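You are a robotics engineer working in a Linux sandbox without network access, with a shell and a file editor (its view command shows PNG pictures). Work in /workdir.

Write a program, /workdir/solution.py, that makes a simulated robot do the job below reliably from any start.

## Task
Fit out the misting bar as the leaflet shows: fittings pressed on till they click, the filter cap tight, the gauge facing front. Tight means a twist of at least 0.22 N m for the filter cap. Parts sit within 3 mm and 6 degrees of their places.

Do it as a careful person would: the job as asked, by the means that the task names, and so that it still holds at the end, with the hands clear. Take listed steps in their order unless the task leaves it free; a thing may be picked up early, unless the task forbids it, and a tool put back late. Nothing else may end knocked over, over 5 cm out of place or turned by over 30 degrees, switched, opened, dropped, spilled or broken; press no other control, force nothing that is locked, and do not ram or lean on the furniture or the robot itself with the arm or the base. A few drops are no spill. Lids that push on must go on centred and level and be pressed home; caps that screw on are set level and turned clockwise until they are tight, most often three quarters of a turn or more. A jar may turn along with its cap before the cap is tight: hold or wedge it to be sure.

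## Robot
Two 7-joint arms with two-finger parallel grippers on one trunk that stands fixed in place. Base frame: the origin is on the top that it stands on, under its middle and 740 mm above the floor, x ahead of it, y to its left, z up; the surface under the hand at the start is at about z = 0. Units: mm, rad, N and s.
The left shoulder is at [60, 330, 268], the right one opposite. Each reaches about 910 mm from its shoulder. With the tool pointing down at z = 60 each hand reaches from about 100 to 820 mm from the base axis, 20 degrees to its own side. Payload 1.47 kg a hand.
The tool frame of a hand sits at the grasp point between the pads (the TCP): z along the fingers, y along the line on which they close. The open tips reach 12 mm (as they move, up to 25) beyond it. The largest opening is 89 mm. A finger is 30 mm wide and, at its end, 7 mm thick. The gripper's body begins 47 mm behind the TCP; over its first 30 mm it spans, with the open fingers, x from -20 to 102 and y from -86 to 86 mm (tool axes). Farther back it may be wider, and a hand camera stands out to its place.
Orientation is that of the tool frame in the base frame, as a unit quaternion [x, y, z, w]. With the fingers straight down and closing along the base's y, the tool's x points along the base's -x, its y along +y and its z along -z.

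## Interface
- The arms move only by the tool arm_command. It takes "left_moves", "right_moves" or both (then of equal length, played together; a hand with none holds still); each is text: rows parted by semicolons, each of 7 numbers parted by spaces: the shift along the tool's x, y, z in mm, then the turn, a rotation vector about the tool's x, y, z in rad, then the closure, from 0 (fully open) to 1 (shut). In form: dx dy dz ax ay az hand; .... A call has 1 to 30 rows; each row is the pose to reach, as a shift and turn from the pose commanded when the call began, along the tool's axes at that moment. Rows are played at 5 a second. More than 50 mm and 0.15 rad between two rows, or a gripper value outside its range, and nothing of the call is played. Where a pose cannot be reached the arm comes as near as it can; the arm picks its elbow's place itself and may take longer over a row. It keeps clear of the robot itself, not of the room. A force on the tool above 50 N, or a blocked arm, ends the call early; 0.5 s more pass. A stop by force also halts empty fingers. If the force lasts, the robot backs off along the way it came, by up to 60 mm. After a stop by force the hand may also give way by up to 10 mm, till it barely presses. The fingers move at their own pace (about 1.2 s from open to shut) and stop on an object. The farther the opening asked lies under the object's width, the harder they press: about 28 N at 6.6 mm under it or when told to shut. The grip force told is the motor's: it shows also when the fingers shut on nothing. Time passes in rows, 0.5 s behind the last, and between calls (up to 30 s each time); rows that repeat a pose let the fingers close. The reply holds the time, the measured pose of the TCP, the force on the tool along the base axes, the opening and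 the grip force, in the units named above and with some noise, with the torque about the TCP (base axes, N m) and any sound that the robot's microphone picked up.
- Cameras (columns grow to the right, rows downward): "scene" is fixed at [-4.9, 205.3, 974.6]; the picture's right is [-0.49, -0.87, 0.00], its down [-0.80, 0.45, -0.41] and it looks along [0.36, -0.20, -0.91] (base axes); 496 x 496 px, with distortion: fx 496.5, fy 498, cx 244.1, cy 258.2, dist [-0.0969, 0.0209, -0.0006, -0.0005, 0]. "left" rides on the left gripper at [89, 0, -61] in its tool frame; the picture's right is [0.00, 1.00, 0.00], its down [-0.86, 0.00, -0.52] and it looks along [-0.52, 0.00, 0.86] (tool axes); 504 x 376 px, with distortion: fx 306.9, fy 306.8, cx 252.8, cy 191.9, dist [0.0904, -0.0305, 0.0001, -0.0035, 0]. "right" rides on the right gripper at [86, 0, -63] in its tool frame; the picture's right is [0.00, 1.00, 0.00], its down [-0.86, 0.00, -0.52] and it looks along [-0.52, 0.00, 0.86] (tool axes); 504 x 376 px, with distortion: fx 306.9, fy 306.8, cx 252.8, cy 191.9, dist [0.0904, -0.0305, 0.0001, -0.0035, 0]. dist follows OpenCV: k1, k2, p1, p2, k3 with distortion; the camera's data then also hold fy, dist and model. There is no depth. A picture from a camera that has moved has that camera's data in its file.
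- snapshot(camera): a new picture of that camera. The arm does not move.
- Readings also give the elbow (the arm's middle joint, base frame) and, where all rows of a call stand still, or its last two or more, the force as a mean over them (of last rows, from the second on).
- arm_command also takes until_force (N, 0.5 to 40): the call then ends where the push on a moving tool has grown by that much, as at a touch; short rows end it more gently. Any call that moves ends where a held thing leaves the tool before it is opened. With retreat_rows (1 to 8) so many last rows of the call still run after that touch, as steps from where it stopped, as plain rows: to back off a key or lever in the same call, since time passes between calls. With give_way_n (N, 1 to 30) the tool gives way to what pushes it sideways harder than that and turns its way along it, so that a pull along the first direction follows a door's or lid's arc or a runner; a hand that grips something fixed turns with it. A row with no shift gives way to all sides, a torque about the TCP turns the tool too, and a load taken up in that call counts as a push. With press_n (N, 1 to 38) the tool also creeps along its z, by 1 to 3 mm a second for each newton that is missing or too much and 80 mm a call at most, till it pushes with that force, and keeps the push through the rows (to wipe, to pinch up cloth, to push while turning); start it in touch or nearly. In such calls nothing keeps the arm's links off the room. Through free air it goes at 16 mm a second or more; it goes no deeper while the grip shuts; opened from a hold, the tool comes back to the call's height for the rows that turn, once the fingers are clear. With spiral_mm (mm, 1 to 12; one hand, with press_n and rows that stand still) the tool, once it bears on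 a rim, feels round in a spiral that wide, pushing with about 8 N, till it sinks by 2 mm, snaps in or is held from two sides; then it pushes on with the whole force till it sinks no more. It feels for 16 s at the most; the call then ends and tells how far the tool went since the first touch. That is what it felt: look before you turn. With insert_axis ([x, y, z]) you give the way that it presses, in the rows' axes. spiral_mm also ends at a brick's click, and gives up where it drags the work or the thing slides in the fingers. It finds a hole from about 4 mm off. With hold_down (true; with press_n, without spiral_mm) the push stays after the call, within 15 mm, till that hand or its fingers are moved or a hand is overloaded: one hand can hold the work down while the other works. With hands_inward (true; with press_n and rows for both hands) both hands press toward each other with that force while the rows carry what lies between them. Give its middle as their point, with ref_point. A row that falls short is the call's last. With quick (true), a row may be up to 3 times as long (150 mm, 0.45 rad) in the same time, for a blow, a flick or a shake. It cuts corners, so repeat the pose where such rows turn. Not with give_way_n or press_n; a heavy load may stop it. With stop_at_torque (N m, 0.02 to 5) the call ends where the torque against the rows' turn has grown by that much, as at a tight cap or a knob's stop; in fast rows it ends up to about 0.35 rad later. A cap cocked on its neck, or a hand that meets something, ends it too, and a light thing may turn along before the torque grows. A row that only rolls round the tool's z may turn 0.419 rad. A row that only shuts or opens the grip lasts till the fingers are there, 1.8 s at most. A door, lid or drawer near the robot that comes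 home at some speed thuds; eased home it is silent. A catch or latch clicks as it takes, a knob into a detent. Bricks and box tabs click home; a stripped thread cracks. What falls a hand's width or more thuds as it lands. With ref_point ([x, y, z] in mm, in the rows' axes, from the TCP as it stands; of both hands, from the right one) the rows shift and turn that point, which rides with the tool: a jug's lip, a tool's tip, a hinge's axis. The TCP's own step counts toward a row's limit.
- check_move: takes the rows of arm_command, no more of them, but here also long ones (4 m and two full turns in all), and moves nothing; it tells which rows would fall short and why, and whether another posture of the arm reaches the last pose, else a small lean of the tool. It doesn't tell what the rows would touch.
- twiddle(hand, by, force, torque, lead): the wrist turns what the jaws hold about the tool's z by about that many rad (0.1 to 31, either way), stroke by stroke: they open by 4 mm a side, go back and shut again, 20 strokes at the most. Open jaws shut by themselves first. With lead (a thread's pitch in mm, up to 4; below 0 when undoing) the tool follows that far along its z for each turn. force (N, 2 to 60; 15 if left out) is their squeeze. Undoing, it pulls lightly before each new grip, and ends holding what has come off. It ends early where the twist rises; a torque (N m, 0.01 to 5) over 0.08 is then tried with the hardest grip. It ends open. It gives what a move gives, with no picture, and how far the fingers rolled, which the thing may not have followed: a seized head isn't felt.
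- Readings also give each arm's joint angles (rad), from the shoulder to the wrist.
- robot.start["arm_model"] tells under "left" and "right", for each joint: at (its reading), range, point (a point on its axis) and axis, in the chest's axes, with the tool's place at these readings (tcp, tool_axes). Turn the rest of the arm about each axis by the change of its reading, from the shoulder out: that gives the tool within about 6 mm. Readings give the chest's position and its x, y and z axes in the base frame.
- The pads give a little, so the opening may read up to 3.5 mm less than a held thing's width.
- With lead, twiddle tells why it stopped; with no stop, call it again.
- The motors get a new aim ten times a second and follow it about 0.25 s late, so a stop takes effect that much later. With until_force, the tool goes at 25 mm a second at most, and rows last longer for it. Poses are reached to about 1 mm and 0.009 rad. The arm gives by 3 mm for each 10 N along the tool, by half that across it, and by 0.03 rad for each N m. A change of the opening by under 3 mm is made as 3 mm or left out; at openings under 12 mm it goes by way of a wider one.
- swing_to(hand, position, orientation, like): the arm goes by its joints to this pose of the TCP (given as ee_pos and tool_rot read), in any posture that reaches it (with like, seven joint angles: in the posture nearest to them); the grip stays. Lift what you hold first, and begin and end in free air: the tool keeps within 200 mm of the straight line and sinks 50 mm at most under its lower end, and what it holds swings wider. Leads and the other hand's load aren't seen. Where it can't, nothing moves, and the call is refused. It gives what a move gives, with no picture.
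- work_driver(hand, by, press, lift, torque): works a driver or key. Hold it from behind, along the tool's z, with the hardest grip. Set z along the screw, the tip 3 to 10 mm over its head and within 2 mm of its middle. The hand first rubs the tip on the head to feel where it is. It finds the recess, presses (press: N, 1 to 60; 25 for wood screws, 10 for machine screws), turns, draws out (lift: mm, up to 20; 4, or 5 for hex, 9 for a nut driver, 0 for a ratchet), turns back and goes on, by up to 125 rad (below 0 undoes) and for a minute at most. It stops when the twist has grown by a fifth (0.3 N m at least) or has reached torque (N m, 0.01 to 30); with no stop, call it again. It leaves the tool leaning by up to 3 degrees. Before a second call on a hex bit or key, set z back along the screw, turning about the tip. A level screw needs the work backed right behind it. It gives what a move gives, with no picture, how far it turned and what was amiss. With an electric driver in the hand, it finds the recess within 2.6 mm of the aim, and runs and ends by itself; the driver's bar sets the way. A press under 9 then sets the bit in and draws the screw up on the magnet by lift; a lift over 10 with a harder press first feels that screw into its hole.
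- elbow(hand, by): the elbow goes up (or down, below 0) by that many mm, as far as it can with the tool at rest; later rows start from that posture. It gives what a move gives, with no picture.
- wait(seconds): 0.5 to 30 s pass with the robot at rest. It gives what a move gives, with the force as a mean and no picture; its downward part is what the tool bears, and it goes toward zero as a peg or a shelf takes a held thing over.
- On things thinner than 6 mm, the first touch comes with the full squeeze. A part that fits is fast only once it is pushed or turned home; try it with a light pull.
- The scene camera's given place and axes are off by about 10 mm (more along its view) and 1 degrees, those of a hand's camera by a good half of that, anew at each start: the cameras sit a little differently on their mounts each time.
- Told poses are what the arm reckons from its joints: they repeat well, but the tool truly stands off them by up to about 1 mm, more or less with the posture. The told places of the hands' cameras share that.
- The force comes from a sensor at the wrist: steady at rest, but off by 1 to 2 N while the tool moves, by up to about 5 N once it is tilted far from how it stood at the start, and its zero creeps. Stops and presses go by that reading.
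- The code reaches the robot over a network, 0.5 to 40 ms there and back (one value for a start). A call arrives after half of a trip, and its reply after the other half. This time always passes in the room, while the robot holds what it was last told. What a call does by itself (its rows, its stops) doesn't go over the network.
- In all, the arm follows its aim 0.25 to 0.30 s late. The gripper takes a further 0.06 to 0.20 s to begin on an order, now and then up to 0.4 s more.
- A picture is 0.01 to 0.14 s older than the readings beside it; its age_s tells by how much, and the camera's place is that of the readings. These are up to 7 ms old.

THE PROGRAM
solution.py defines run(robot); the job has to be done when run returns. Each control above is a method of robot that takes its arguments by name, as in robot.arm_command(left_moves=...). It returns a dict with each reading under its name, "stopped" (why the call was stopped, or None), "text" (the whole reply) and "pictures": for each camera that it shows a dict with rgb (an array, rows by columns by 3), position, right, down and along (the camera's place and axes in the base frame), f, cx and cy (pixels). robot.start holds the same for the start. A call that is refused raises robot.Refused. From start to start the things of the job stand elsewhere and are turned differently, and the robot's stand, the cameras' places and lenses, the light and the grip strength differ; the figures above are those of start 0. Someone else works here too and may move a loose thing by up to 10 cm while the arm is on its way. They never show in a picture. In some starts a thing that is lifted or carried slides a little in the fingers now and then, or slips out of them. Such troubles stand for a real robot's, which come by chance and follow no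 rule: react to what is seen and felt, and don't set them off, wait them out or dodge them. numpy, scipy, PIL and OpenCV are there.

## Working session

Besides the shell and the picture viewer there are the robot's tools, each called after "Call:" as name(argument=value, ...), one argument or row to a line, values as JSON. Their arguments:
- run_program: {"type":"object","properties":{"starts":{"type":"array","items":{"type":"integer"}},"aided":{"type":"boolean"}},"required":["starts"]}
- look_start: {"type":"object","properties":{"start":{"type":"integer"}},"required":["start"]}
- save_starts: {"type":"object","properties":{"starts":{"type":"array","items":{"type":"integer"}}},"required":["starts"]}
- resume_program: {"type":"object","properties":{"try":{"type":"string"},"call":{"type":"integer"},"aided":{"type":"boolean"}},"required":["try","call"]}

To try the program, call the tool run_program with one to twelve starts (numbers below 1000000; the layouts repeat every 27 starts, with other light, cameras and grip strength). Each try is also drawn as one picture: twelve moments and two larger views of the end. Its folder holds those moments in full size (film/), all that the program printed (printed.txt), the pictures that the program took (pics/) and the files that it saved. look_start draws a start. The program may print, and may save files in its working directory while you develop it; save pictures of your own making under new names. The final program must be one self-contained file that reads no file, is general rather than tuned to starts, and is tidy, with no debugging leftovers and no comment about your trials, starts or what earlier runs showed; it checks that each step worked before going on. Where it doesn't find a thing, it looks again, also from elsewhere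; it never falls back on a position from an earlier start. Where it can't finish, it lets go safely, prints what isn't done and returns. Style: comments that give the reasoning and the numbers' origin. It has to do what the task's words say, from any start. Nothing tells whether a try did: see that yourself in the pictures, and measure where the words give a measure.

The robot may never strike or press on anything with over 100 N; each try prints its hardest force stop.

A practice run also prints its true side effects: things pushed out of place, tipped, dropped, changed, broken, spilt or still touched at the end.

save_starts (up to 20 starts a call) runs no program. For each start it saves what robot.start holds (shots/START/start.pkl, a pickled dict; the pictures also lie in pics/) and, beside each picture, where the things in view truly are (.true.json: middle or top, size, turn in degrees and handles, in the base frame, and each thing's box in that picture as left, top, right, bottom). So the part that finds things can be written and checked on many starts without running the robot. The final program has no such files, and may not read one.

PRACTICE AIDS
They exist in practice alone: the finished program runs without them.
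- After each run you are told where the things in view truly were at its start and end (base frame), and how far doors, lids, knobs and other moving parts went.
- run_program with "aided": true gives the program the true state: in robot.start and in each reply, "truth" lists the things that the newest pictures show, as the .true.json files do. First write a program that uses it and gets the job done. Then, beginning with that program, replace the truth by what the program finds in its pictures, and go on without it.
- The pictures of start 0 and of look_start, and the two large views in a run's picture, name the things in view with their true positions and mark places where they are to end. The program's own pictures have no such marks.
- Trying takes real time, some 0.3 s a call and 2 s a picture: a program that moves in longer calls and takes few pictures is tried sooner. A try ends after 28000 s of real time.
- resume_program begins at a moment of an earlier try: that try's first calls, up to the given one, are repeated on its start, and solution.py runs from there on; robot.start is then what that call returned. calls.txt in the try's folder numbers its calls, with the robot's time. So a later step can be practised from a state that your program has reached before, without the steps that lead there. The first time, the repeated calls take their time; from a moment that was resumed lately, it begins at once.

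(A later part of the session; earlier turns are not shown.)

```bash
cd /workdir; cat src/d_space.py src/e_hand.py
```

```text
# --------------------------------------------------------------------------------------
# Keeping clear. A light thing is pushed away without any force stop, so every pose and
# path is checked against a model of the hand and of everything that was seen.
# --------------------------------------------------------------------------------------

WIDEST = 88.8
PAD_HALF, PAD_LENGTH = 15.0, 37.0


def tip_reach(gap):
    """How far the fingertips stand beyond the TCP: they swing on an arc (found by touch)."""
    return np.interp(gap, [0, 20, 40, 60, WIDEST], [25.2, 26.1, 25.2, 22.1, 13.1])


def fingertip(gap):
    """The middle of the inner edge of the fingertip on the tool's +y side."""
    gap = np.asarray(gap, float)
    return np.stack([0 * gap, gap / 2, tip_reach(gap)], -1)


# A finger's pad, its backing, its link and its knuckle, as (low, high) from that edge.
FINGER_BOXES = np.array([((-15.5, 0, -PAD_LENGTH), (15.5, 6.5, 0)), ((-8.5, 0, -41), (8.5, 13, -7)),
                         ((-15, 1, -53), (15, 32, -39)), ((-16, 1, -92), (16, 51, -51))])


def finger_corners(gap):
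    """The corners of both fingers' boxes in the tool frame: (..., box, corner, 3)."""
    one = np.array([box_corners(*box) for box in FINGER_BOXES]) + fingertip(gap)[..., None, None, :]
    return np.concatenate([one, one * [1, -1, 1]], -3)


# Palm, body, the block at its back, camera, camera stalk and wrist, each 3 mm over size.
BODY_BOXES = np.array([((-25, -55, -78), (34, 55, -42)), ((-40, -55, -153), (40, 55, -72)),
                       ((-61, -18, -121), (-30, 18, -75)), ((69, -16, -100), (113, 16, -59)),
                       ((33, -16, -128), (92, 16, -88)), ((-42, -53, -200), (42, 53, -150))], float)
BODY_CORNERS = np.vstack([box_corners(*box) for box in BODY_BOXES])
HAND_BOX = np.array([(-61, -96, -200), (113, 96, 27)], float)

WRIST = (0, 0, -247)  # where the last two joints' axes pass each other, in the tool frame

# The arms' own columns, with the berth that the robot keeps, and the mast between them:
# its foot, the plate on that, and its rod.
ROBOT_BALLS = np.array(rod((60, 330, -20), (60, 330, 290), 72) + rod((60, -330, -20), (60, -330, 290), 72) + rod((0, 0, 0), (0, 0, 45), 50)
                       + rod((0, 13, 95), (63, 13, 95), 15) + rod((0, -13, 95), (63, -13, 95), 15) + rod((0, 0, 100), (-150, 0, 700), 30))


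class Space:
    """The obstacles of the moment, in the base frame."""

    def __init__(self, things, balls=ROBOT_BALLS, floor=0.0):
        things = [t for t in things if t.pose is not None]
        self.floor = floor
        self.balls = np.vstack([np.reshape(balls, (-1, 4))] + [moved_balls(t.pose, t.shape.balls) for t in things])
        self.slabs = [(inverse(t.pose @ frame), low, high) for t in things for frame, low, high in t.shape.slabs]

    def from_flats(self, points):
        """Distance from points to the table and the slabs."""
        room = points[..., 2] - self.floor
        for into, low, high in self.slabs:
            room = np.minimum(room, box_distance(carry(into, points), low, high))
        return room

    def ground(self, points):
        """The height of the table, board, rack or plate under each point. Their outermost
        3 mm don't count, or a part that lies against one would seem to lie on it."""
        height = np.zeros(points.shape[:-1])
        for into, low, high in self.slabs:
            if into[2, 2] > 0.99 and high[2] <= RACK_TOP:
                flat = carry(into, points)[..., :2]
                height = np.maximum(height, high[2] * ((flat > low[:2] + 3) & (flat < high[:2] - 3)).all(-1))
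        return height

    def from_balls(self, balls):
        """The room between each set of balls (sets, balls, 4) and the obstacles' balls."""
        room, others = np.full(len(balls), np.inf), self.balls
        for k in range(balls.shape[1] if len(others) else 0):
            centres = balls[:, k, :3]
            square = dot(centres, centres)[:, None] - 2 * centres @ others[:, :3].T + dot(others[:, :3], others[:, :3])
            room = np.minimum(room, (np.sqrt(np.abs(square)) - others[:, 3]).min(-1) - balls[:, k, 3])
        return room

    def round_balls(self, balls):
        """The room left round each set of balls."""
        return np.minimum((self.from_flats(balls[..., :3]) - balls[..., 3]).min(-1), self.from_balls(balls))

    def round_points(self, points):
        return self.round_balls(np.insert(points, 3, 0, axis=1)[:, None])

    def covered(self, points):
        """Whether some obstacle stands on the table right under each point."""
        return self.from_balls(np.insert(points * [1, 1, 0] + 8 * UP, 3, 0, axis=1)[:, None]) < -1

    def under_hand(self, tools, gap):
        """The room between the hand, at each tool pose, and the table and the slabs."""
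        fingers = finger_corners(np.broadcast_to(gap, len(tools))).reshape(len(tools), 64, 3)
        return np.minimum(*(self.from_flats(carry(tools, corners)).min(-1) for corners in (fingers, BODY_CORNERS)))

    def beside_hand(self, tools, gap, enough=30.0):
        """The room between the hand and the obstacles' balls, counted up to `enough`."""
        room, places = np.full(len(tools), float(enough)), tools[:, :3, 3]
        extent = places.min(0, initial=np.inf), places.max(0, initial=-np.inf)
        balls = self.balls[box_distance(self.balls[:, :3], *extent) - self.balls[:, 3] < 215 + enough]  # the hand's length
        points = carry(inverse(tools), balls[:, :3])
        tool, ball = np.nonzero(box_distance(points, *HAND_BOX) - balls[:, 3] < enough)
        points = points[tool, ball]
        points[:, 1] = np.abs(points[:, 1])
        from_tip = points - fingertip(np.broadcast_to(gap, len(tools))[tool])
        gaps = [box_distance(points, *box) for box in BODY_BOXES] + [box_distance(from_tip, *box) for box in FINGER_BOXES]
        np.minimum.at(room, tool, np.min(gaps, 0) - balls[ball, 3])
        return room

    def round_hand(self, tools, gap):
        return np.minimum(self.under_hand(tools, gap), self.beside_hand(tools, gap))


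def moved_balls(frames, balls):
    centres = carry(frames, balls[:, :3])
    return np.concatenate([centres, np.broadcast_to(balls[:, 3:], centres.shape[:-1] + (1,))], -1)


class Chain:
    """An arm's kinematics, from the joint axes that the robot tells at the start."""

    def __init__(self, model, chest):
        self.at = np.array(model["at"])
        self.low, self.high = np.array(model["range"]).T
        self.points = carry(chest, model["point"] + [model["tcp"]])
        self.axes = unit(np.array(model["axis"]) @ chest[:3, :3].T)
        self.tool = chest[:3, :3] @ Rotation.from_matrix(np.transpose(model["tool_axes"])).as_matrix()
        self.shoulder = self.points[0]
        self.crosses = np.array([np.cross(np.eye(3), axis) for axis in self.axes])

    def forward(self, joints):
        """Tool poses, and the points and axes of the joints, for a stack of postures."""
        change = (joints - self.at)[..., None, None]
        turns = np.eye(3) + np.sin(change) * self.crosses + (1 - np.cos(change)) * (self.crosses @ self.crosses)
        axes, place = np.eye(3), np.tile(self.shoulder, (len(joints), 1))
        places, lines = [], []
        for j in range(7):
            axes = axes @ turns[:, j]
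            places.append(place)
            lines.append(axes @ self.axes[j])
            place = place + axes @ (self.points[j + 1] - self.points[j])
        return pose(place, axes @ self.tool), np.stack(places, 1), np.stack(lines, 1)

    def solve(self, tools, joints):
        """Damped Newton steps to the tool poses. The third joint keeps the elbow's swivel."""
        joints, error = joints.copy(), np.ones(len(joints))
        live = np.arange(len(joints))
        for _ in range(30):
            reached, places, lines = self.forward(joints[live])
            swing = Rotation.from_matrix(tools[live, :3, :3] @ np.swapaxes(reached[:, :3, :3], 1, 2)).as_rotvec()
            miss = np.hstack([(tools[live, :3, 3] - reached[:, :3, 3]) / 300, swing])  # 300 mm count as 1 rad
            error[live] = np.abs(miss).max(1)
            rates = np.concatenate([np.cross(lines, reached[:, None, :3, 3] - places) / 300, lines], 2)
            rates[:, 2] = 0
            step = (rates @ np.linalg.solve(np.swapaxes(rates, 1, 2) @ rates + 1e-3 * np.eye(6), miss[..., None]))[..., 0]
            joints[live] += step / np.maximum(1, 2 * np.abs(step).max(1, keepdims=True))
            live = live[error[live] > 3e-4]
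            if not len(live):
                break
        joints[:, ::2] = (joints[:, ::2] + np.pi) % (2 * np.pi) - np.pi
        return joints, error < 2e-3

    def strain(self, joints):
        """How awkward postures are: near a limit, folded, stretched or with a straight wrist."""
        spare, wrist = np.minimum(joints - self.low, self.high - joints), np.abs(joints[:, 5])
        cost = (0.6 * np.abs(joints[:, 2]) + 5 * np.maximum(0.45 - spare, 0).sum(1) + 1.0 * (joints[:, 5] < 0)
                + 5 * np.maximum(0.6 - wrist, 0) + 3 * np.maximum(np.abs(joints[:, 3] - 1.85) - 0.85, 0))
        return np.where((spare.min(1) < 0.08) | (wrist < 0.3) | (joints[:, 3] < 0.65), np.inf, cost)

    def link_balls(self, joints):
        """Balls round the elbow, the forearm and the wrist."""
        tools, places, _ = self.forward(joints)
        elbow, wrist, flange = places[:, 3], places[:, 5], places[:, 6]
        centres = [elbow + (wrist - elbow) * share for share in np.linspace(0, 1, 6)]
        centres += [flange, carry(tools, (0, 0, -200)), carry(tools, (0, 0, -250))]
        radii = np.broadcast_to([[75.], [70], [65], [65], [65], [65], [48], [48], [58]], (len(joints), 9, 1))
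        return np.concatenate([np.stack(centres, 1), radii], 2)

    def arm_balls(self, joints):
        """The whole arm as the other one has to avoid it. The shoulder's housing stands out to
        the inner side, and the upper arm rises from there."""
        _, places, lines = self.forward(joints[None])
        housing = self.shoulder + 78 * lines[0, 1] * self.axes[0, 2]
        knee = housing + 0.3 * (places[0, 2] - self.shoulder)
        return np.vstack([rod(housing, knee, 58), rod(knee, places[0, 2], 58), self.link_balls(joints[None])[0]])

    def postures(self, tools, space, rise=0.0):
        """For each tool pose the easiest posture, at the top of a straight rise, and its strain.
        Close to the shoulder the wrist may have to bend backward or be turned over."""
        joints, cost = self.postures_like(tools, space, rise, grid([0, -0.5, 0.5, -1, 1], [0], [1.3]))
        cramped = np.flatnonzero(np.isinf(cost) & (length((carry(tools, WRIST) - self.shoulder)[:, :2]) < 380))
        if len(cramped):
            joints[cramped], cost[cramped] = self.postures_like(tools[cramped], space, rise, grid([0, -0.7, 0.7, -1.5, 1.5], [0, -2, 2], [-0.8]))
        return joints, cost

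    def postures_like(self, tools, space, rise, seeds):
        """The same, starting from these swivels of the elbow and turns and bends of the wrist."""
        count = len(seeds[0])
        index, seed = grid(np.arange(len(tools)), np.arange(count))
        joints = np.zeros((len(index), 7))
        joints[:, [2, 4, 5]], joints[:, 3] = np.transpose(seeds)[seed], 1.9
        joints[:, 0] = self.axes[0, 2] * heading(carry(tools, WRIST)[index] - self.shoulder) - 0.6 * joints[:, 2]
        joints[:, 6] = step_of(inverse(self.forward(joints)[0]) @ tools[index])[:, 5] * self.roll_sense()
        cost = np.zeros(len(index))
        for height in sorted({0.0, rise}):
            live = np.flatnonzero(np.isfinite(cost))
            if not len(live):
                break
            solved, reached = self.solve(raised(tools[index[live]], height), joints[live])
            jumped = (np.abs(solved - joints[live]).max(1) > 1.2) | (solved[:, 5] * joints[live, 5] < 0)
            joints[live] = solved
            cost[live] = np.where(reached & ~(jumped & (height > 0)), np.maximum(cost[live], self.strain(solved)), np.inf)
            live = np.flatnonzero(np.isfinite(cost))
            room = space.round_balls(self.link_balls(joints[live]))
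            cost[live] += np.where(room > 3, np.maximum(25 - room, 0) / 30, np.inf)
        best = cost.reshape(-1, count).argmin(1) + np.arange(len(tools)) * count
        return joints[best], cost[best]

    def perch(self, joints, height):
        """The posture that a straight rise from the one given leads to, as far as it is easy."""
        tool = self.forward(joints[None])[0]
        for rise in np.linspace(0, height, 2 + int(max(height, 0) / 30))[1:] if height > 0 else ():
            solved, reached = self.solve(raised(tool, rise), joints[None])
            if not reached[0] or self.strain(solved)[0] > self.strain(joints[None])[0] + 1:
                break
            joints = solved[0]
        return joints

    def tool_at(self, joints):
        return self.forward(joints[None])[0][0]

    def roll_sense(self):
        return np.sign(self.axes[6] @ self.tool[:, 2])


# --------------------------------------------------------------------------------------
# Moving a hand.
# --------------------------------------------------------------------------------------


BERTH = 20.0  # the room that is kept on the way through free air


def told_camera(picture):
    axes = np.column_stack([picture["right"], picture["down"], picture["along"]])
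    return pose(picture["position"], Rotation.from_matrix(axes).as_matrix())


class Hand:
    """One arm with its gripper and camera. `link.reply` holds the newest readings."""

    def __init__(self, side, link):
        self.side, self.link, self.robot = side, link, link.robot
        start = link.reply
        chest = pose(start["chest position"], np.transpose(start["chest axes"]))
        self.chain = Chain(link.robot.start["arm_model"][side], chest)
        self.outward = np.sign(self.chain.shoulder[1])
        self.opening = WIDEST  # the opening that was last asked for
        self.part, self.grasp = None, None  # what it holds, and that part's pose in the tool frame
        self.taken, self.hold, self.origin = None, None, None  # what it last went for, how, and from where
        self.aim, self.mishaps = self.pose, []  # the pose it last made for, and those that failed
        self.mount = inverse(self.pose) @ told_camera(start["pictures"][side])
        self.correction = pose()  # from the camera's told place to its true one
        self.calibrated, self.casts = False, []

    def reading(self, name):
        return np.array(self.link.reply[f"{self.side}_{name}"], float)

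    @property
    def pose(self):
        return pose(self.reading("ee_pos"), Rotation.from_quat(self.reading("tool_rot")).as_matrix())

    @property
    def joints(self):
        return self.reading("joint angles")

    @property
    def gap(self):
        return float(self.reading("finger_gap"))

    @property
    def force(self):
        return self.reading("contact_force")

    @property
    def torque(self):
        """About the vertical."""
        return self.reading("wrist_torque")[2]

    @property
    def foot_height(self):
        """The height of the lowest point of what it holds."""
        return np.inf if self.part is None else carry(self.pose @ self.grasp, self.part.shape.corners)[:, 2].min()

    def order(self, control, **arguments):
        """Calls a control and returns why it stopped, unless what was held has gone."""
        stopped = self.link.call(control, **arguments)["stopped"]
        if self.part is not None and self.opening == 0 and self.gap < min(self.hold.width - 5, 8):
            part, self.part = self.part, None
            part.whereabouts = self.pose[:3, 3]
            raise Setback(f"the {part.name} slipped out")
        return stopped

    def play(self, steps, **options):
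        """Plays rows of shifts and turns along the tool's axes; returns why they stopped."""
        closure = np.clip(1 - self.opening / WIDEST, 0, 1)
        rows = ";".join(" ".join(f"{v:.4f}" for v in (*step, closure)) for step in steps)
        return self.order("arm_command", **{f"{self.side}_moves": rows}, **options)

    def rows_to(self, target, stride):
        step = step_of(inverse(self.pose) @ target)
        count = int(np.clip(np.ceil(max(length(step[:3]) / stride, length(step[3:]) / 0.12)), 1, 30))
        return np.outer(np.arange(1, count + 1) / count, step)

    def glide(self, target, stride=40.0):
        """A straight move through free air. Rows count from the commanded pose, so taking
        the step from the measured one also takes out the arm's standing error."""
        stopped = self.play(self.rows_to(target, stride))
        if stopped or length(self.pose[:3, 3] - target[:3, 3]) > 5:
            raise Setback(f"the {self.side} hand did not get there: {stopped or 'out of reach'}")

    def feel(self, target, force, stride=3.0):
        """A slow straight move that ends at a touch; returns whether there was one."""
        return bool(self.play(self.rows_to(target, stride), until_force=force))

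    def shift(self, by, rows=1, **options):
        """A step along the base axes from the commanded pose, for use under load."""
        step = np.r_[self.pose[:3, :3].T @ by, 0, 0, 0]
        return self.play(np.outer(np.arange(1, rows + 1) / rows, step), **options)

    def roll(self, by, sink=0.0, pace=0.12, **options):
        """Turns the hand about its own axis, by `pace` rad a row, while it advances along it."""
        rows = int(abs(by) / pace) + 1
        return self.play(np.outer(np.arange(1, rows + 1) / rows, [0, 0, sink, 0, 0, by]), **options)

    def swivel(self, by, pivot, **options):
        """Turns the hand about the vertical through a pivot."""
        rows = int(abs(by) / 0.12) + 1
        return self.play(np.outer(np.arange(1, rows + 1) / rows, np.r_[0, 0, 0, by * self.pose[2, :3]]),
                         ref_point=carry(inverse(self.pose), pivot).tolist(), **options)

    def grip(self, opening):
        if abs(opening - self.opening) > 0.5:
            self.opening = opening
            self.play(np.zeros((1, 6)))

    def lower(self, target, force=6.0):
        """A straight move toward things, slow enough to stop at one that was not seen."""
        if self.feel(target, force, 25.0) or length(self.pose[:3, 3] - target[:3, 3]) > 5:
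            raise Setback(f"something is in the {self.side} hand's way")

    def rise(self, height):
        """Straight up by that much, or as far as the arm goes with ease."""
        height = self.chain.tool_at(self.chain.perch(self.joints, height))[2, 3] - self.chain.tool_at(self.joints)[2, 3]
        if height > 5:
            self.glide(raised(self.pose, height))

    def relax(self, free):
        """Takes back the arm's push, given the force that it read in free air. The figures
        are the arm's give in mm per N, sideways and downward."""
        push = self.force - free
        if length(push) > 3:
            self.shift(push * [0.3, 0.3, 0.6])

    def room(self, tools, space):
        """The room round the hand and what it holds."""
        room = space.round_hand(tools, self.gap)
        return room if self.part is None else np.minimum(room, space.round_balls(moved_balls(tools @ self.grasp, self.part.shape.balls)))

    def clear_swing(self, start, stop, space):
        """Whether there is room on the way between two postures."""
        joints = np.linspace(start, stop, 3 + int(np.abs(stop - start).max() / 0.1))
        if self.part is not None and np.any((np.abs(joints[:, 5]) < 0.2) & (np.abs(np.cos(joints[:, 4])) < 0.6)):
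            return False  # with a load the robot does not pass this singular posture
        room = np.minimum(self.room(self.chain.forward(joints)[0], space), space.round_balls(self.chain.link_balls(joints)))
        # The ends are what they are; on the way no less room than there is accepted.
        return room.min() >= min(BERTH, room[0] - 2, room[-1] - 2)

    def legs(self, start, stop):
        """The stops that a swing needs, since the robot keeps within 200 mm of the straight
        line and sinks 50 mm at most. It can't stop with its wrist straight."""
        joints = np.linspace(start, stop, 21)
        places = self.chain.forward(joints)[0][:, :3, 3]
        line = places[-1] - places[0]
        share = np.clip((places - places[0]) @ line / max(line @ line, 1e-6), 0, 1)
        bent = [k for k in (10, 8, 12, 6, 14) if abs(joints[k, 5]) > 0.3]
        if not bent or (length(places - places[0] - np.outer(share, line)).max() < 160 and places[:, 2].min() > places[[0, -1], 2].min() - 35):
            return [stop]
        return self.legs(start, joints[bent[0]]) + self.legs(joints[bent[0]], stop)

    def tucked(self, joints):
        """A high, elbow-up posture, fingers down, that faces the same way as the one given."""
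        wrist = self.chain.forward(joints[None])[1][0, 5] - self.chain.shoulder
        return np.array([self.chain.axes[0, 2] * heading(wrist), -0.5, 0, 1.95, 0, np.pi - 1.45, joints[6]])

    def ways_round(self, goal, space):
        """Postures to go by: none, then ever higher ones, then chance ones near those."""
        first, last = self.tucked(self.joints), self.tucked(goal)
        between = (first + last) / 2
        # A wrist that is bent backward is first turned to where it can bend forward in its own plane.
        out, back = ([[np.r_[tucked[0], -0.2, 0, 2.3, 0, -0.45, tucked[6]]] * int(end[5] < 0) for tucked, end in ((first, self.joints), (last, goal))])
        plain = [[], [(2 * between + self.joints + goal) / 4], [between], [first], [last], [first, last]]
        yield from plain
        yield from ([*out, *way, *back] for way in plain if out or back)
        for _ in range(60):
            vias = [first, last] + RANDOM.uniform(0, 0.6, (2, 1)) * [self.joints - first, goal - last] + RANDOM.normal(0, 0.25, (2, 7))
            tools = self.chain.forward(vias)[0]
            if np.isfinite(self.chain.strain(vias)).all() and tools[:, 2, 3].min() > 200 and self.room(tools, space).min() > BERTH:
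                yield [*out, *vias, *back]

    def travel(self, goal, space):
        """Swings to a posture; returns whether there was a way that the robot accepts."""
        refusals = 0
        for way in self.ways_round(goal, space):
            stretches = list(zip([self.joints, *way], [*way, goal]))
            if refusals < 5 and all(self.clear_swing(*stretch, space) for stretch in stretches):
                try:
                    for stretch in stretches:
                        for joints in self.legs(*stretch):
                            self.swing(joints)
                    return True
                except self.robot.Refused:
                    refusals += 1
        return False

    def swing(self, joints):
        if np.abs(joints - self.joints).max() < 0.01:
            return
        tool = self.chain.tool_at(joints)
        stopped = self.order("swing_to", hand=self.side, position=tool[:3, 3].tolist(), like=joints.tolist(),
                             orientation=Rotation.from_matrix(tool[:3, :3]).as_quat().tolist())
        if stopped:
            raise Setback(f"the {self.side} hand's swing was stopped: {stopped}")

    def viewpoints(self, target, distance, space, dislike):
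        """The best postures from which the camera sees a point; `dislike` rates lines of sight."""
        tools = leaning_tools(circle(12), [0, 17 * DEG, 34 * DEG], circle(6))
        # The target is put 9 degrees off the picture's middle, on the side away from the fingers.
        sights = (tools @ self.mount)[:, :3, :3] @ unit([0, -0.16, 1])
        tools[:, :3, 3] = target - sights * distance - tools[:, :3, :3] @ self.mount[:3, 3]
        good = (self.room(tools, space) >= BERTH) & (sights[:, 2] < -0.6)
        joints, cost = self.chain.postures(tools[good], space)
        cost += 0.25 * np.abs(joints - self.joints).max(1) + 1.5 * angle(sights[good], -UP) ** 2 + dislike(sights[good])
        return [joints[k] for k in np.argsort(cost)[:5] if np.isfinite(cost[k])]

    def rest_posture(self):
        """Curled up and turned to the back, which leaves the other arm most room."""
        return np.array([self.chain.axes[0, 2] * self.outward * 155 * DEG, -0.1, 0, 1.85, 0, 2.1, self.joints[6]])

    def distrust(self, tools):
        """A cost for poses like those in which things went wrong before."""
        cost = np.zeros(len(tools))
        for failed in self.mishaps:
            change = step_of(inverse(failed) @ tools)
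            cost += 4 * np.exp(-(length(change[:, :3]) / 50) ** 2 - (length(change[:, 3:]) / (25 * DEG)) ** 2)
        return cost


class Link:
    """Passes calls to the robot and keeps the newest readings and sounds."""

    def __init__(self, robot):
        self.robot, self.reply, self.sounds = robot, robot.start, []

    def call(self, name, **arguments):
        self.reply = getattr(self.robot, name)(**arguments)
        if self.reply.get("heard"):
            self.sounds.append(str(self.reply["heard"]))
        return self.reply
```

```bash
cd /workdir; cat src/f_bench.py src/g_plan.py
```

```text
# --------------------------------------------------------------------------------------
# Knowing the table: the first survey, and keeping up with things that get moved.
# --------------------------------------------------------------------------------------

# Heights that the hands stay over while things are unaccounted for: the leaflet, the
# stand with its tallest riser and nozzle, and a riser in its rack.
OVER_LEAFLET, OVER_STAND, OVER_PARTS = 270.0, 195.0, 145.0
# How far a thing at rest may be from where it was seen: if it was left alone, and if nudged.
STAYED, NUDGED = np.array([2, 2, 1e-3, 1e-6, 1e-6, 0.3]), np.array([4, 4, 1e-3, 1e-6, 1e-6, 3])  # turns in mm at its far end
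# The least merit of a real find. Steel scores low, and white has many look-alikes.
ENOUGH_MERIT = {"gauge": 0.3, "screen": 0.3, "stopper": 0.5, "leaflet": 0.25}


def believable(thing, score):
    return score > ENOUGH_MERIT.get(thing.name, 0.38)


class Bench:
    """The two hands and all that is known of the table. One hand works at a time."""

    def __init__(self, robot):
        self.robot, self.link = robot, Link(robot)
        self.hands = [Hand(side, self.link) for side in ("left", "right")]
        self.hand = self.hands[1]  # the one at work
        self.stand, self.boards, self.leaflet, self.parts = make_things()
        self.clutter, self.floor = [], OVER_LEAFLET

    def things(self, *but):
        everything = (self.stand, self.leaflet, *self.boards, *self.clutter, *self.parts)
        return [thing for thing in everything if thing.pose is not None and thing not in but]

    def other(self, hand):
        return self.hands[hand is self.hands[0]]

    def space(self, hand, *but, parked=True):
        """What a hand has to keep clear of, with the other arm at rest or else where it is."""
        other = self.other(hand)
        joints = other.rest_posture() if parked else other.joints
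        return Space(self.things(*but), np.vstack([ROBOT_BALLS, other.chain.arm_balls(joints)]), self.floor)

    def park(self, hand):
        if np.abs(hand.rest_posture() - hand.joints).max() > 0.2:
            if not hand.travel(hand.rest_posture(), self.space(hand, parked=False)):
                raise Setback(f"the {hand.side} arm finds no way to its rest")

    def go(self, hand, joints):
        """Makes a hand the one at work and takes it to a posture; returns whether it got there."""
        self.park(self.other(hand))
        self.hand = hand
        return hand.travel(joints, self.space(hand))

    def snap(self):
        return View(self.robot.snapshot(camera=self.hand.side)["pictures"][self.hand.side], self.hand)

    def look(self, hand, target, distance, count=1, dislike=lambda sights: 0):
        """Up to `count` pictures of a point from different sides, from farther off if need be."""
        views, target = [], np.asarray(target, float)

        def rating(sights):
            alike = [np.maximum(0.7 - angle(sights, target - view.eye), 0) for view in views]
            return dislike(sights) + 5 * np.max(alike, 0, initial=0)

        for _ in range(count):
            postures = (joints for farther in (1, 1.2, 1.45) for joints in hand.viewpoints(target, distance * farther, self.space(hand), rating))
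            if any(self.go(hand, joints) for joints in postures):
                views.append(self.snap())
        return views

    def look_with_either(self, target, distance, count=1, **options):
        """The same by the hand at work, unless it cannot, or is empty and the other much nearer."""
        far = [length(hand.chain.shoulder - target) - 200 * (hand is self.hand) - 1000 * bool(hand.part) for hand in self.hands]
        for k in np.argsort(far):
            views = self.look(self.hands[k], target, distance, count, **options)
            if views:
                return views
        return []

    def spot(self, views, thing, place=None, radius=190):
        """Searches the pictures for a thing, near a place or all over; returns whether it is found."""
        area = () if place is None else (np.maximum(place[:2] - radius, (80, -800)), place[:2] + radius)
        thing.pose = None
        self.restack()
        frame, score = search(views, thing, self.things(), *area) if views else (None, 0)
        if believable(thing, score):
            thing.pose = frame
            self.restack()
        return thing.pose is not None

    def restack(self):
        """What is mounted goes with the stand."""
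        for part in self.parts:
            if part.mounted is not None:
                part.pose = None if self.stand.pose is None else self.stand.pose @ part.mounted

    def find(self, thing):
        """Looks for a thing where it should be, then round that place, then over the whole table."""
        if thing.pose is not None:
            thing.whereabouts, others = thing.middle, self.things(thing)
            views = self.look_with_either(thing.middle, 320 if thing.flat else 230, 2)
            frame, score = settle(views, thing, thing.pose, others)
            thing.pose = frame if believable(thing, score) and apart(thing, frame, thing.pose) < 8 else None
        self.restack()
        floor = self.floor
        places = [thing.whereabouts] * (thing.whereabouts is not None) + [np.array([300., y, 0]) for y in (150, -150, 420, -420)]
        try:
            for place in places:
                if thing.pose is None:
                    self.floor = max(floor, OVER_STAND if thing.flat else OVER_PARTS)
                    if self.spot(self.look_with_either(place * [1, 1, 0], 360, 3), thing, place, 230):
                        self.floor, place = floor, thing.middle
                        self.spot(self.look_with_either(place, 320 if thing.flat else 230, 3), thing, place, 190 if thing.flat else 60)
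        finally:
            self.floor = floor
        if thing.pose is None:
            raise Lost(f"the {thing.name} is nowhere to be seen")

    def still_there(self, views, thing, exactly=False):
        """Fits a thing anew where it was last seen. False if the pictures show that place without it.
        A small change is taken over only on request, for a passing glance may be 2 mm off."""
        others, reach = self.things(thing), length(thing.shape.corners - thing.shape.middle).max()
        fits = []
        for spread in (STAYED if thing.flat else NUDGED / 2, NUDGED):
            frame = fit(views, thing.shape, thing.pose, spread / [1, 1, 1, 1, 1, reach], others)
            fits.append((frame, *agreement(views, thing.shape, frame, others)))
        frame, share, shown = fits[int(fits[1][1] > fits[0][1] + 0.1)]
        if share > 0.24 and (exactly or apart(thing, frame, thing.pose) > 4):  # an empty place matches about 0.1 by chance
            thing.pose = frame
            self.restack()
        return share > 0.24 or shown < 0.5

    def check_surroundings(self, place, focus):
        """One picture from where the hand is, to see that the things near a place are still
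        there, and just where the one in focus is."""
        view = self.snap()
        loose = [part for part in self.parts if part.pose is not None and part.mounted is None]
        near = [thing for thing in [self.stand, *loose] if length(thing.middle - place) < (260 if thing.flat else 130)]
        moved = [thing for thing in near if not self.still_there([view], thing, thing is focus)]
        if moved:
            raise Moved(moved)
        return view

    def sight_stand(self, views):
        """The poses that single pictures give the stand, best first. Till the cameras are
        calibrated, pictures from different sides disagree too much to be used together."""
        found = sorted(((view, *search([view], self.stand, [])) for view in views), key=lambda f: -f[2])
        return [(view, frame) for view, frame, score in found if believable(self.stand, score)]

    def locate_stand(self, views):
        for y in (0, 250, -250, None):
            for _, self.stand.pose in self.sight_stand(views):
                return
            views = [] if y is None else self.look_with_either((300, y, 0), 460, 2)
        raise Lost("the stand is nowhere to be seen")

    def adjust_camera(self, hand):
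        """Calibrates a hand's camera on the stand; returns the pictures."""
        for _ in range(3):
            sightings = self.sight_stand(self.look(hand, self.stand.middle, 290, 5))
            views = [view for view, _ in sightings]
            if len(views) >= 3:
                reconcile(hand, sightings, self.stand)
                calibrate(hand, views, [self.stand])
                if all(agreement([view], self.stand.shape, self.stand.pose)[0] > 0.3 for view in views):
                    return views
            hand.correction = pose()
            self.locate_stand(views[-1:])
        raise Lost(f"the {hand.side} camera's pictures of the stand don't agree")

    def survey(self):
        """Finds the large things from high up, then each camera's true place, then the parts.
        Returns the parts that were not found."""
        for hand in self.hands:
            hand.rise(350 - hand.pose[2, 3])
        views = [view for hand in self.hands[::-1] for y in (480, 250, 0) for view in self.look(hand, (360, y * hand.outward, 0), 480)]
        self.locate_stand(views)
        if not self.spot(views, self.leaflet, np.array([560, self.stand.pose[1, 3]]), 300):
            self.leaflet.whereabouts = self.stand.middle + 280 * X
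            self.find(self.leaflet)
        for hand, board in zip(self.hands, self.boards):
            if not self.spot(views, board, self.stand.middle + 330 * hand.outward * Y, 200):
                self.find(board)
        self.clutter, self.floor = [find_clutter(views, self.things())], OVER_PARTS
        for hand, board in zip(self.hands, self.boards):
            own = self.adjust_camera(hand) + self.look(hand, board.middle, 380, 4)
            choose_rack(own[-4:], board)
            calibrate(hand, own, [self.stand, board])
            hand.calibrated = True
            views += own
        self.leaflet.pose = fit(views, self.leaflet.shape, self.leaflet.pose, FLAT * 2, (), (20, 12, 8, 5, 3))
        self.clutter = []
        self.clutter = [find_clutter(views, self.things())]
        missing = [part for part in self.parts if not self.spot(views, part)]
        self.floor = 0.0
        return missing


# --------------------------------------------------------------------------------------
# Planning holds. The hand always comes straight down and leaves straight up, but it may
# lean: a part that lies is taken by a corner of the pads with the hand leaning one way,
# and stands upright once the hand leans the other way.
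# --------------------------------------------------------------------------------------

Hold = namedtuple("Hold", "tool width narrow wide cost")  # the tool's pose in the part's frame; three openings
Way = namedtuple("Way", "cost hand hold frame joints opening")  # a hold on a part that is in the pose `frame`
HOVER = 70.0  # the straight way down that is planned for
MARGIN = 1.0  # the least room that is planned for round the fingers


def pad_contact(shape, tips):
    """For fingertips in each pose: the width that the pads meet, its middle along the closing
    line, the whole part's half width about that, the size of the contact and its place."""
    points = carry(inverse(tips), shape.points)
    x, y, z = np.moveaxis(points, -1, 0)
    # The hand may be over 1 mm off: what could be met sets the width, what surely is sets the size.
    between = (np.abs(x) < PAD_HALF + 1.5) & (z < 1.5)
    on_pad = (np.abs(x) < PAD_HALF - 1) & (z < -1) & (z > 1 - PAD_LENGTH)
    starts = np.flatnonzero(np.diff(shape.owner, prepend=-1))
    sides, sizes = [], []
    for out in (y, -y):
        sides.append(np.max(out, 1, where=between, initial=-99))
        crest = out > np.maximum.reduceat(out, starts, 1)[:, shape.owner] - 0.25
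        touched = on_pad & crest & (out > sides[-1][:, None] - 0.7)  # the pads give by about that
        extent = [np.max(v, 1, where=touched, initial=-99) - np.min(v, 1, where=touched, initial=99) for v in (x, z)]
        sizes.append(np.hypot(*np.maximum(extent, 0)))
    middle = (sides[0] - sides[1]) / 2
    place = touched @ shape.points / np.maximum(touched.sum(1), 1)[:, None]
    return sides[0] + sides[1], middle, np.abs(y - middle[:, None]).max(1), np.minimum(*sizes), place


def holds_on(part):
    """The sound holds on a part. The pads' leading corner reaches past its axis by some
    overlap at some station, or else the pads close on its two ends."""
    tall, overlaps = part.shape.corners[:, 2].max(), [4, 5.5, 7, 9, 11.5, 15]
    spacing = 1 + tall // 60
    roll, lean, overlap, station = grid(part.rolls, np.array([0, 15, 30, 37, 45, 60, 75, 90]) * DEG, overlaps, np.arange(3, tall + 25, spacing))
    corners = pose(np.outer(overlap, X) + np.outer(station, UP)) @ turn(Y, -lean)
    tips = turn(UP, roll) @ corners @ pose(-PAD_HALF * X) @ FINGERS_DOWN
    kinds = np.column_stack([roll, lean, overlap, station // (5 * spacing)])
    roll, overlap, aside = grid(part.rolls, overlaps, [0, -5, 5, -9, 9])
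    tips = np.concatenate([tips, turn(UP, roll) @ pose(np.outer(overlap, X) + np.outer(aside, Y), np.column_stack([Y, UP, X]))])
    kinds = np.vstack([kinds, np.column_stack([roll, roll - 9, overlap, aside])])
    width, middle, half, size, place = pad_contact(part.shape, tips)
    tools = tips @ pose(np.outer(middle, Y) - np.outer(tip_reach(width), UP))
    narrow, wide = 2 * half + 6, np.minimum(2 * half + 13, WIDEST)
    # A long contact keeps the part from swivelling; a short lever keeps its foot on aim.
    cost = 10 / np.maximum(size, 1) + 4 / kinds[:, 2] + length(place - part.shape.middle) / 80 + place[:, 2] / 150
    alone = Space([], np.insert(part.shape.points[::5], 3, 0, axis=1), -np.inf)
    good = np.flatnonzero((size > 3.9) & (narrow < WIDEST))
    good = good[np.argsort(cost[good])]
    good = good[np.unique(np.column_stack([kinds, width.round()])[good], axis=0, return_index=True)[1]]  # the best of each kind
    good = good[alone.beside_hand(tools[good], narrow[good]) > 2.9]
    return [Hold(tools[k] @ turn(UP, flip), width[k], narrow[k], wide[k], cost[k]) for k in good for flip in (0, np.pi)]


def pressing_holds(height):
    """Shut fingertips on a point of the axis: flat on it or, leaning, by the middle of an edge."""
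    tips = [pose()] + [turn(axis, side * lean * DEG) @ pose(side * edge) for lean in (10, 20, 30) for side in (1, -1)
                       for axis, edge in ((X, 6.5 * Y), (Y, -PAD_HALF * X))]
    return [Hold(pose(height * UP) @ tip @ FINGERS_DOWN @ pose(-tip_reach(0) * UP), 0, 0, 0, 4 * angle(tip[:3, 2], UP)) for tip in tips]


def lean_cost(tools):
    """A leaning hand is less exact, and sees little with its camera on the under side."""
    lean = angle(tools[..., :3, 2], -UP)
    return np.where(lean < 95 * DEG, 0.5 * (lean / (45 * DEG)) ** 2 + 0.3 * np.maximum(-tools[..., 2, 0], 0), np.inf)


def clear_ways(space, holds, frames, costs, margin=MARGIN):
    """Tries each hold on a part in each pose. Returns the pairs that leave room: their holds'
    and poses' numbers, the tool's poses, the openings to come with and the costs."""
    which, where = grid(range(len(holds)), range(len(frames)))
    tools, width, narrow, wide, _ = (np.array(column)[which] for column in zip(*holds))
    tools = frames[where] @ tools
    cost = np.broadcast_to(costs, len(frames))[where] + lean_cost(tools)
    live = np.flatnonzero(np.isfinite(cost))
    for gap in (width, narrow):
        live = live[space.under_hand(tools[live], gap[live]) > margin - 0.1]
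    for gap, height in ((narrow, 0), (width, 0), (narrow, 10), (narrow, 30), (narrow, HOVER)):
        room = space.beside_hand(raised(tools[live], height), gap[live], 10)
        cost[live] += 0.6 * (1 - room / 10) ** 2
        cost[live] += np.maximum(MARGIN - room, 0)
        live = live[room > margin]
    tools, narrow, wide = tools[live], narrow[live], wide[live]
    roomy = (space.under_hand(tools, wide) > 0.9) & (space.beside_hand(tools, wide, 10) > 3)
    return which[live], where[live], tools, np.where(roomy, wide, narrow), cost[live] + 0.3 * ~roomy


def best_ways(hand, space, holds, frames, costs=0.0, margin=MARGIN):
    """For each hold the best way to have it on a part in one of these poses, or None."""
    ways = [None] * len(holds)
    which, where, tools, opening, cost = clear_ways(space, holds, frames, costs, margin)
    joints, strain = hand.chain.postures(tools, space, HOVER)
    cost = cost + 0.6 * strain + hand.distrust(tools)
    for k in np.argsort(-cost):
        if np.isfinite(cost[k]):
            ways[which[k]] = Way(cost[k], hand, holds[which[k]], frames[where[k]], joints[k], opening[k])
    return ways


def cheapest(ways):
    return min(filter(None, ways), key=lambda way: way.cost, default=None)


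def best_move(bench, part, frame, goals, costs=0.0):
    """The best way to take a part that is in a pose, such that the same hold brings it to one
    of the goals."""
    starts = frame @ part.twins
    tools = np.array([hold.tool for hold in part.holds])
    spaces = {hand: bench.space(hand, part) for hand in bench.hands}
    # What a hold costs at the least lets the search stop early; fingertips under the table rule it out.
    placed = starts[:, None] @ tools
    tips = carry(placed, [(-PAD_HALF, 0, 25), (PAD_HALF, 0, 25)])
    least = np.where((tips[..., 2] - Space(bench.things()).ground(tips)).min(-1) > 0, lean_cost(placed), np.inf).min(0)
    least += [hold.cost for hold in part.holds] + lean_cost(goals[:, None] @ tools).min(0)
    order = [k for k in np.argsort(least) if np.isfinite(least[k])]
    best = None
    for first in range(0, len(order), 16):
        if best and best.cost < least[order[first]] + 1:
            break
        for hand in bench.hands:
            takes = list(filter(None, best_ways(hand, spaces[hand], [part.holds[k] for k in order[first:first + 16]], starts)))
            puts = best_ways(hand, spaces[hand], [take.hold for take in takes], goals, costs) if takes else []
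            extra = 0.15 * (hand is not bench.hand)  # changing hands takes time
            best = cheapest([best] + [take._replace(cost=take.cost + put.cost + take.hold.cost + extra) for take, put in zip(takes, puts) if put])
    return best


def resting_poses(bench, part, near):
    """Poses in which a part may be put down: on the three best level places, which are roomy,
    near a point and the stand, and well away from the robot's columns."""
    space = Space(bench.things(part))
    places = np.column_stack(grid(np.arange(200, 460, 15), np.arange(-500, 501, 15), [0.]))
    places[:, 2] = space.ground(places)
    room, elbow_room = space.from_balls(np.insert(places, 3, 0, axis=1)[:, None]), Space([], floor=-np.inf).round_points(places)
    rating = np.minimum(room, 80) + 0.4 * np.minimum(elbow_room, 210) - 0.04 * (length(places - near) + length(places - bench.stand.middle))
    rating[room < part.shape.middle[2] + 20] = -np.inf
    lying = turn(Y, 90 * DEG) @ turn(UP, 90 * DEG) @ pose(-part.shape.middle)
    for _ in range(3):
        if np.isfinite(rating.max()):
            place = places[rating.argmax()]
            rating[length(places - place) < 100] = -np.inf
            for frame in [pose()] * part.squat + list(turn(UP, circle(8)[[2, 6, 1, 7, 0, 3, 5, 4]]) @ lying):
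                yield pose(place - UP * carry(frame, part.shape.corners)[:, 2].min()) @ frame


def free_turns(hand, space, tools, joints, gap, pivot, by):
    """For a hand in each pose and posture, how much of a turn about the vertical through a
    pivot its surroundings and its joints allow. Near the last joint's limit the robot would
    contort its elbow, so 0.35 rad are kept spare there."""
    free, live, joints = np.zeros(len(tools)), np.arange(len(tools)), joints.copy()
    for turned in np.linspace(0, by, 2 + int(abs(by) / (6 * DEG))):
        poses = about(pivot, np.r_[0, 0, 0, UP * turned]) @ tools[live]
        joints[live], good = hand.chain.solve(poses, joints[live])
        good &= np.isfinite(hand.chain.strain(joints[live])) & (np.abs(joints[live, 6]) < hand.chain.high[6] - 0.35)
        good &= (space.round_hand(poses, gap[live]) > 2) & (space.round_balls(hand.chain.link_balls(joints[live])) > 3)
        live = live[good]
        free[live] = abs(turned)
        if not len(live):
            break
    return free
```

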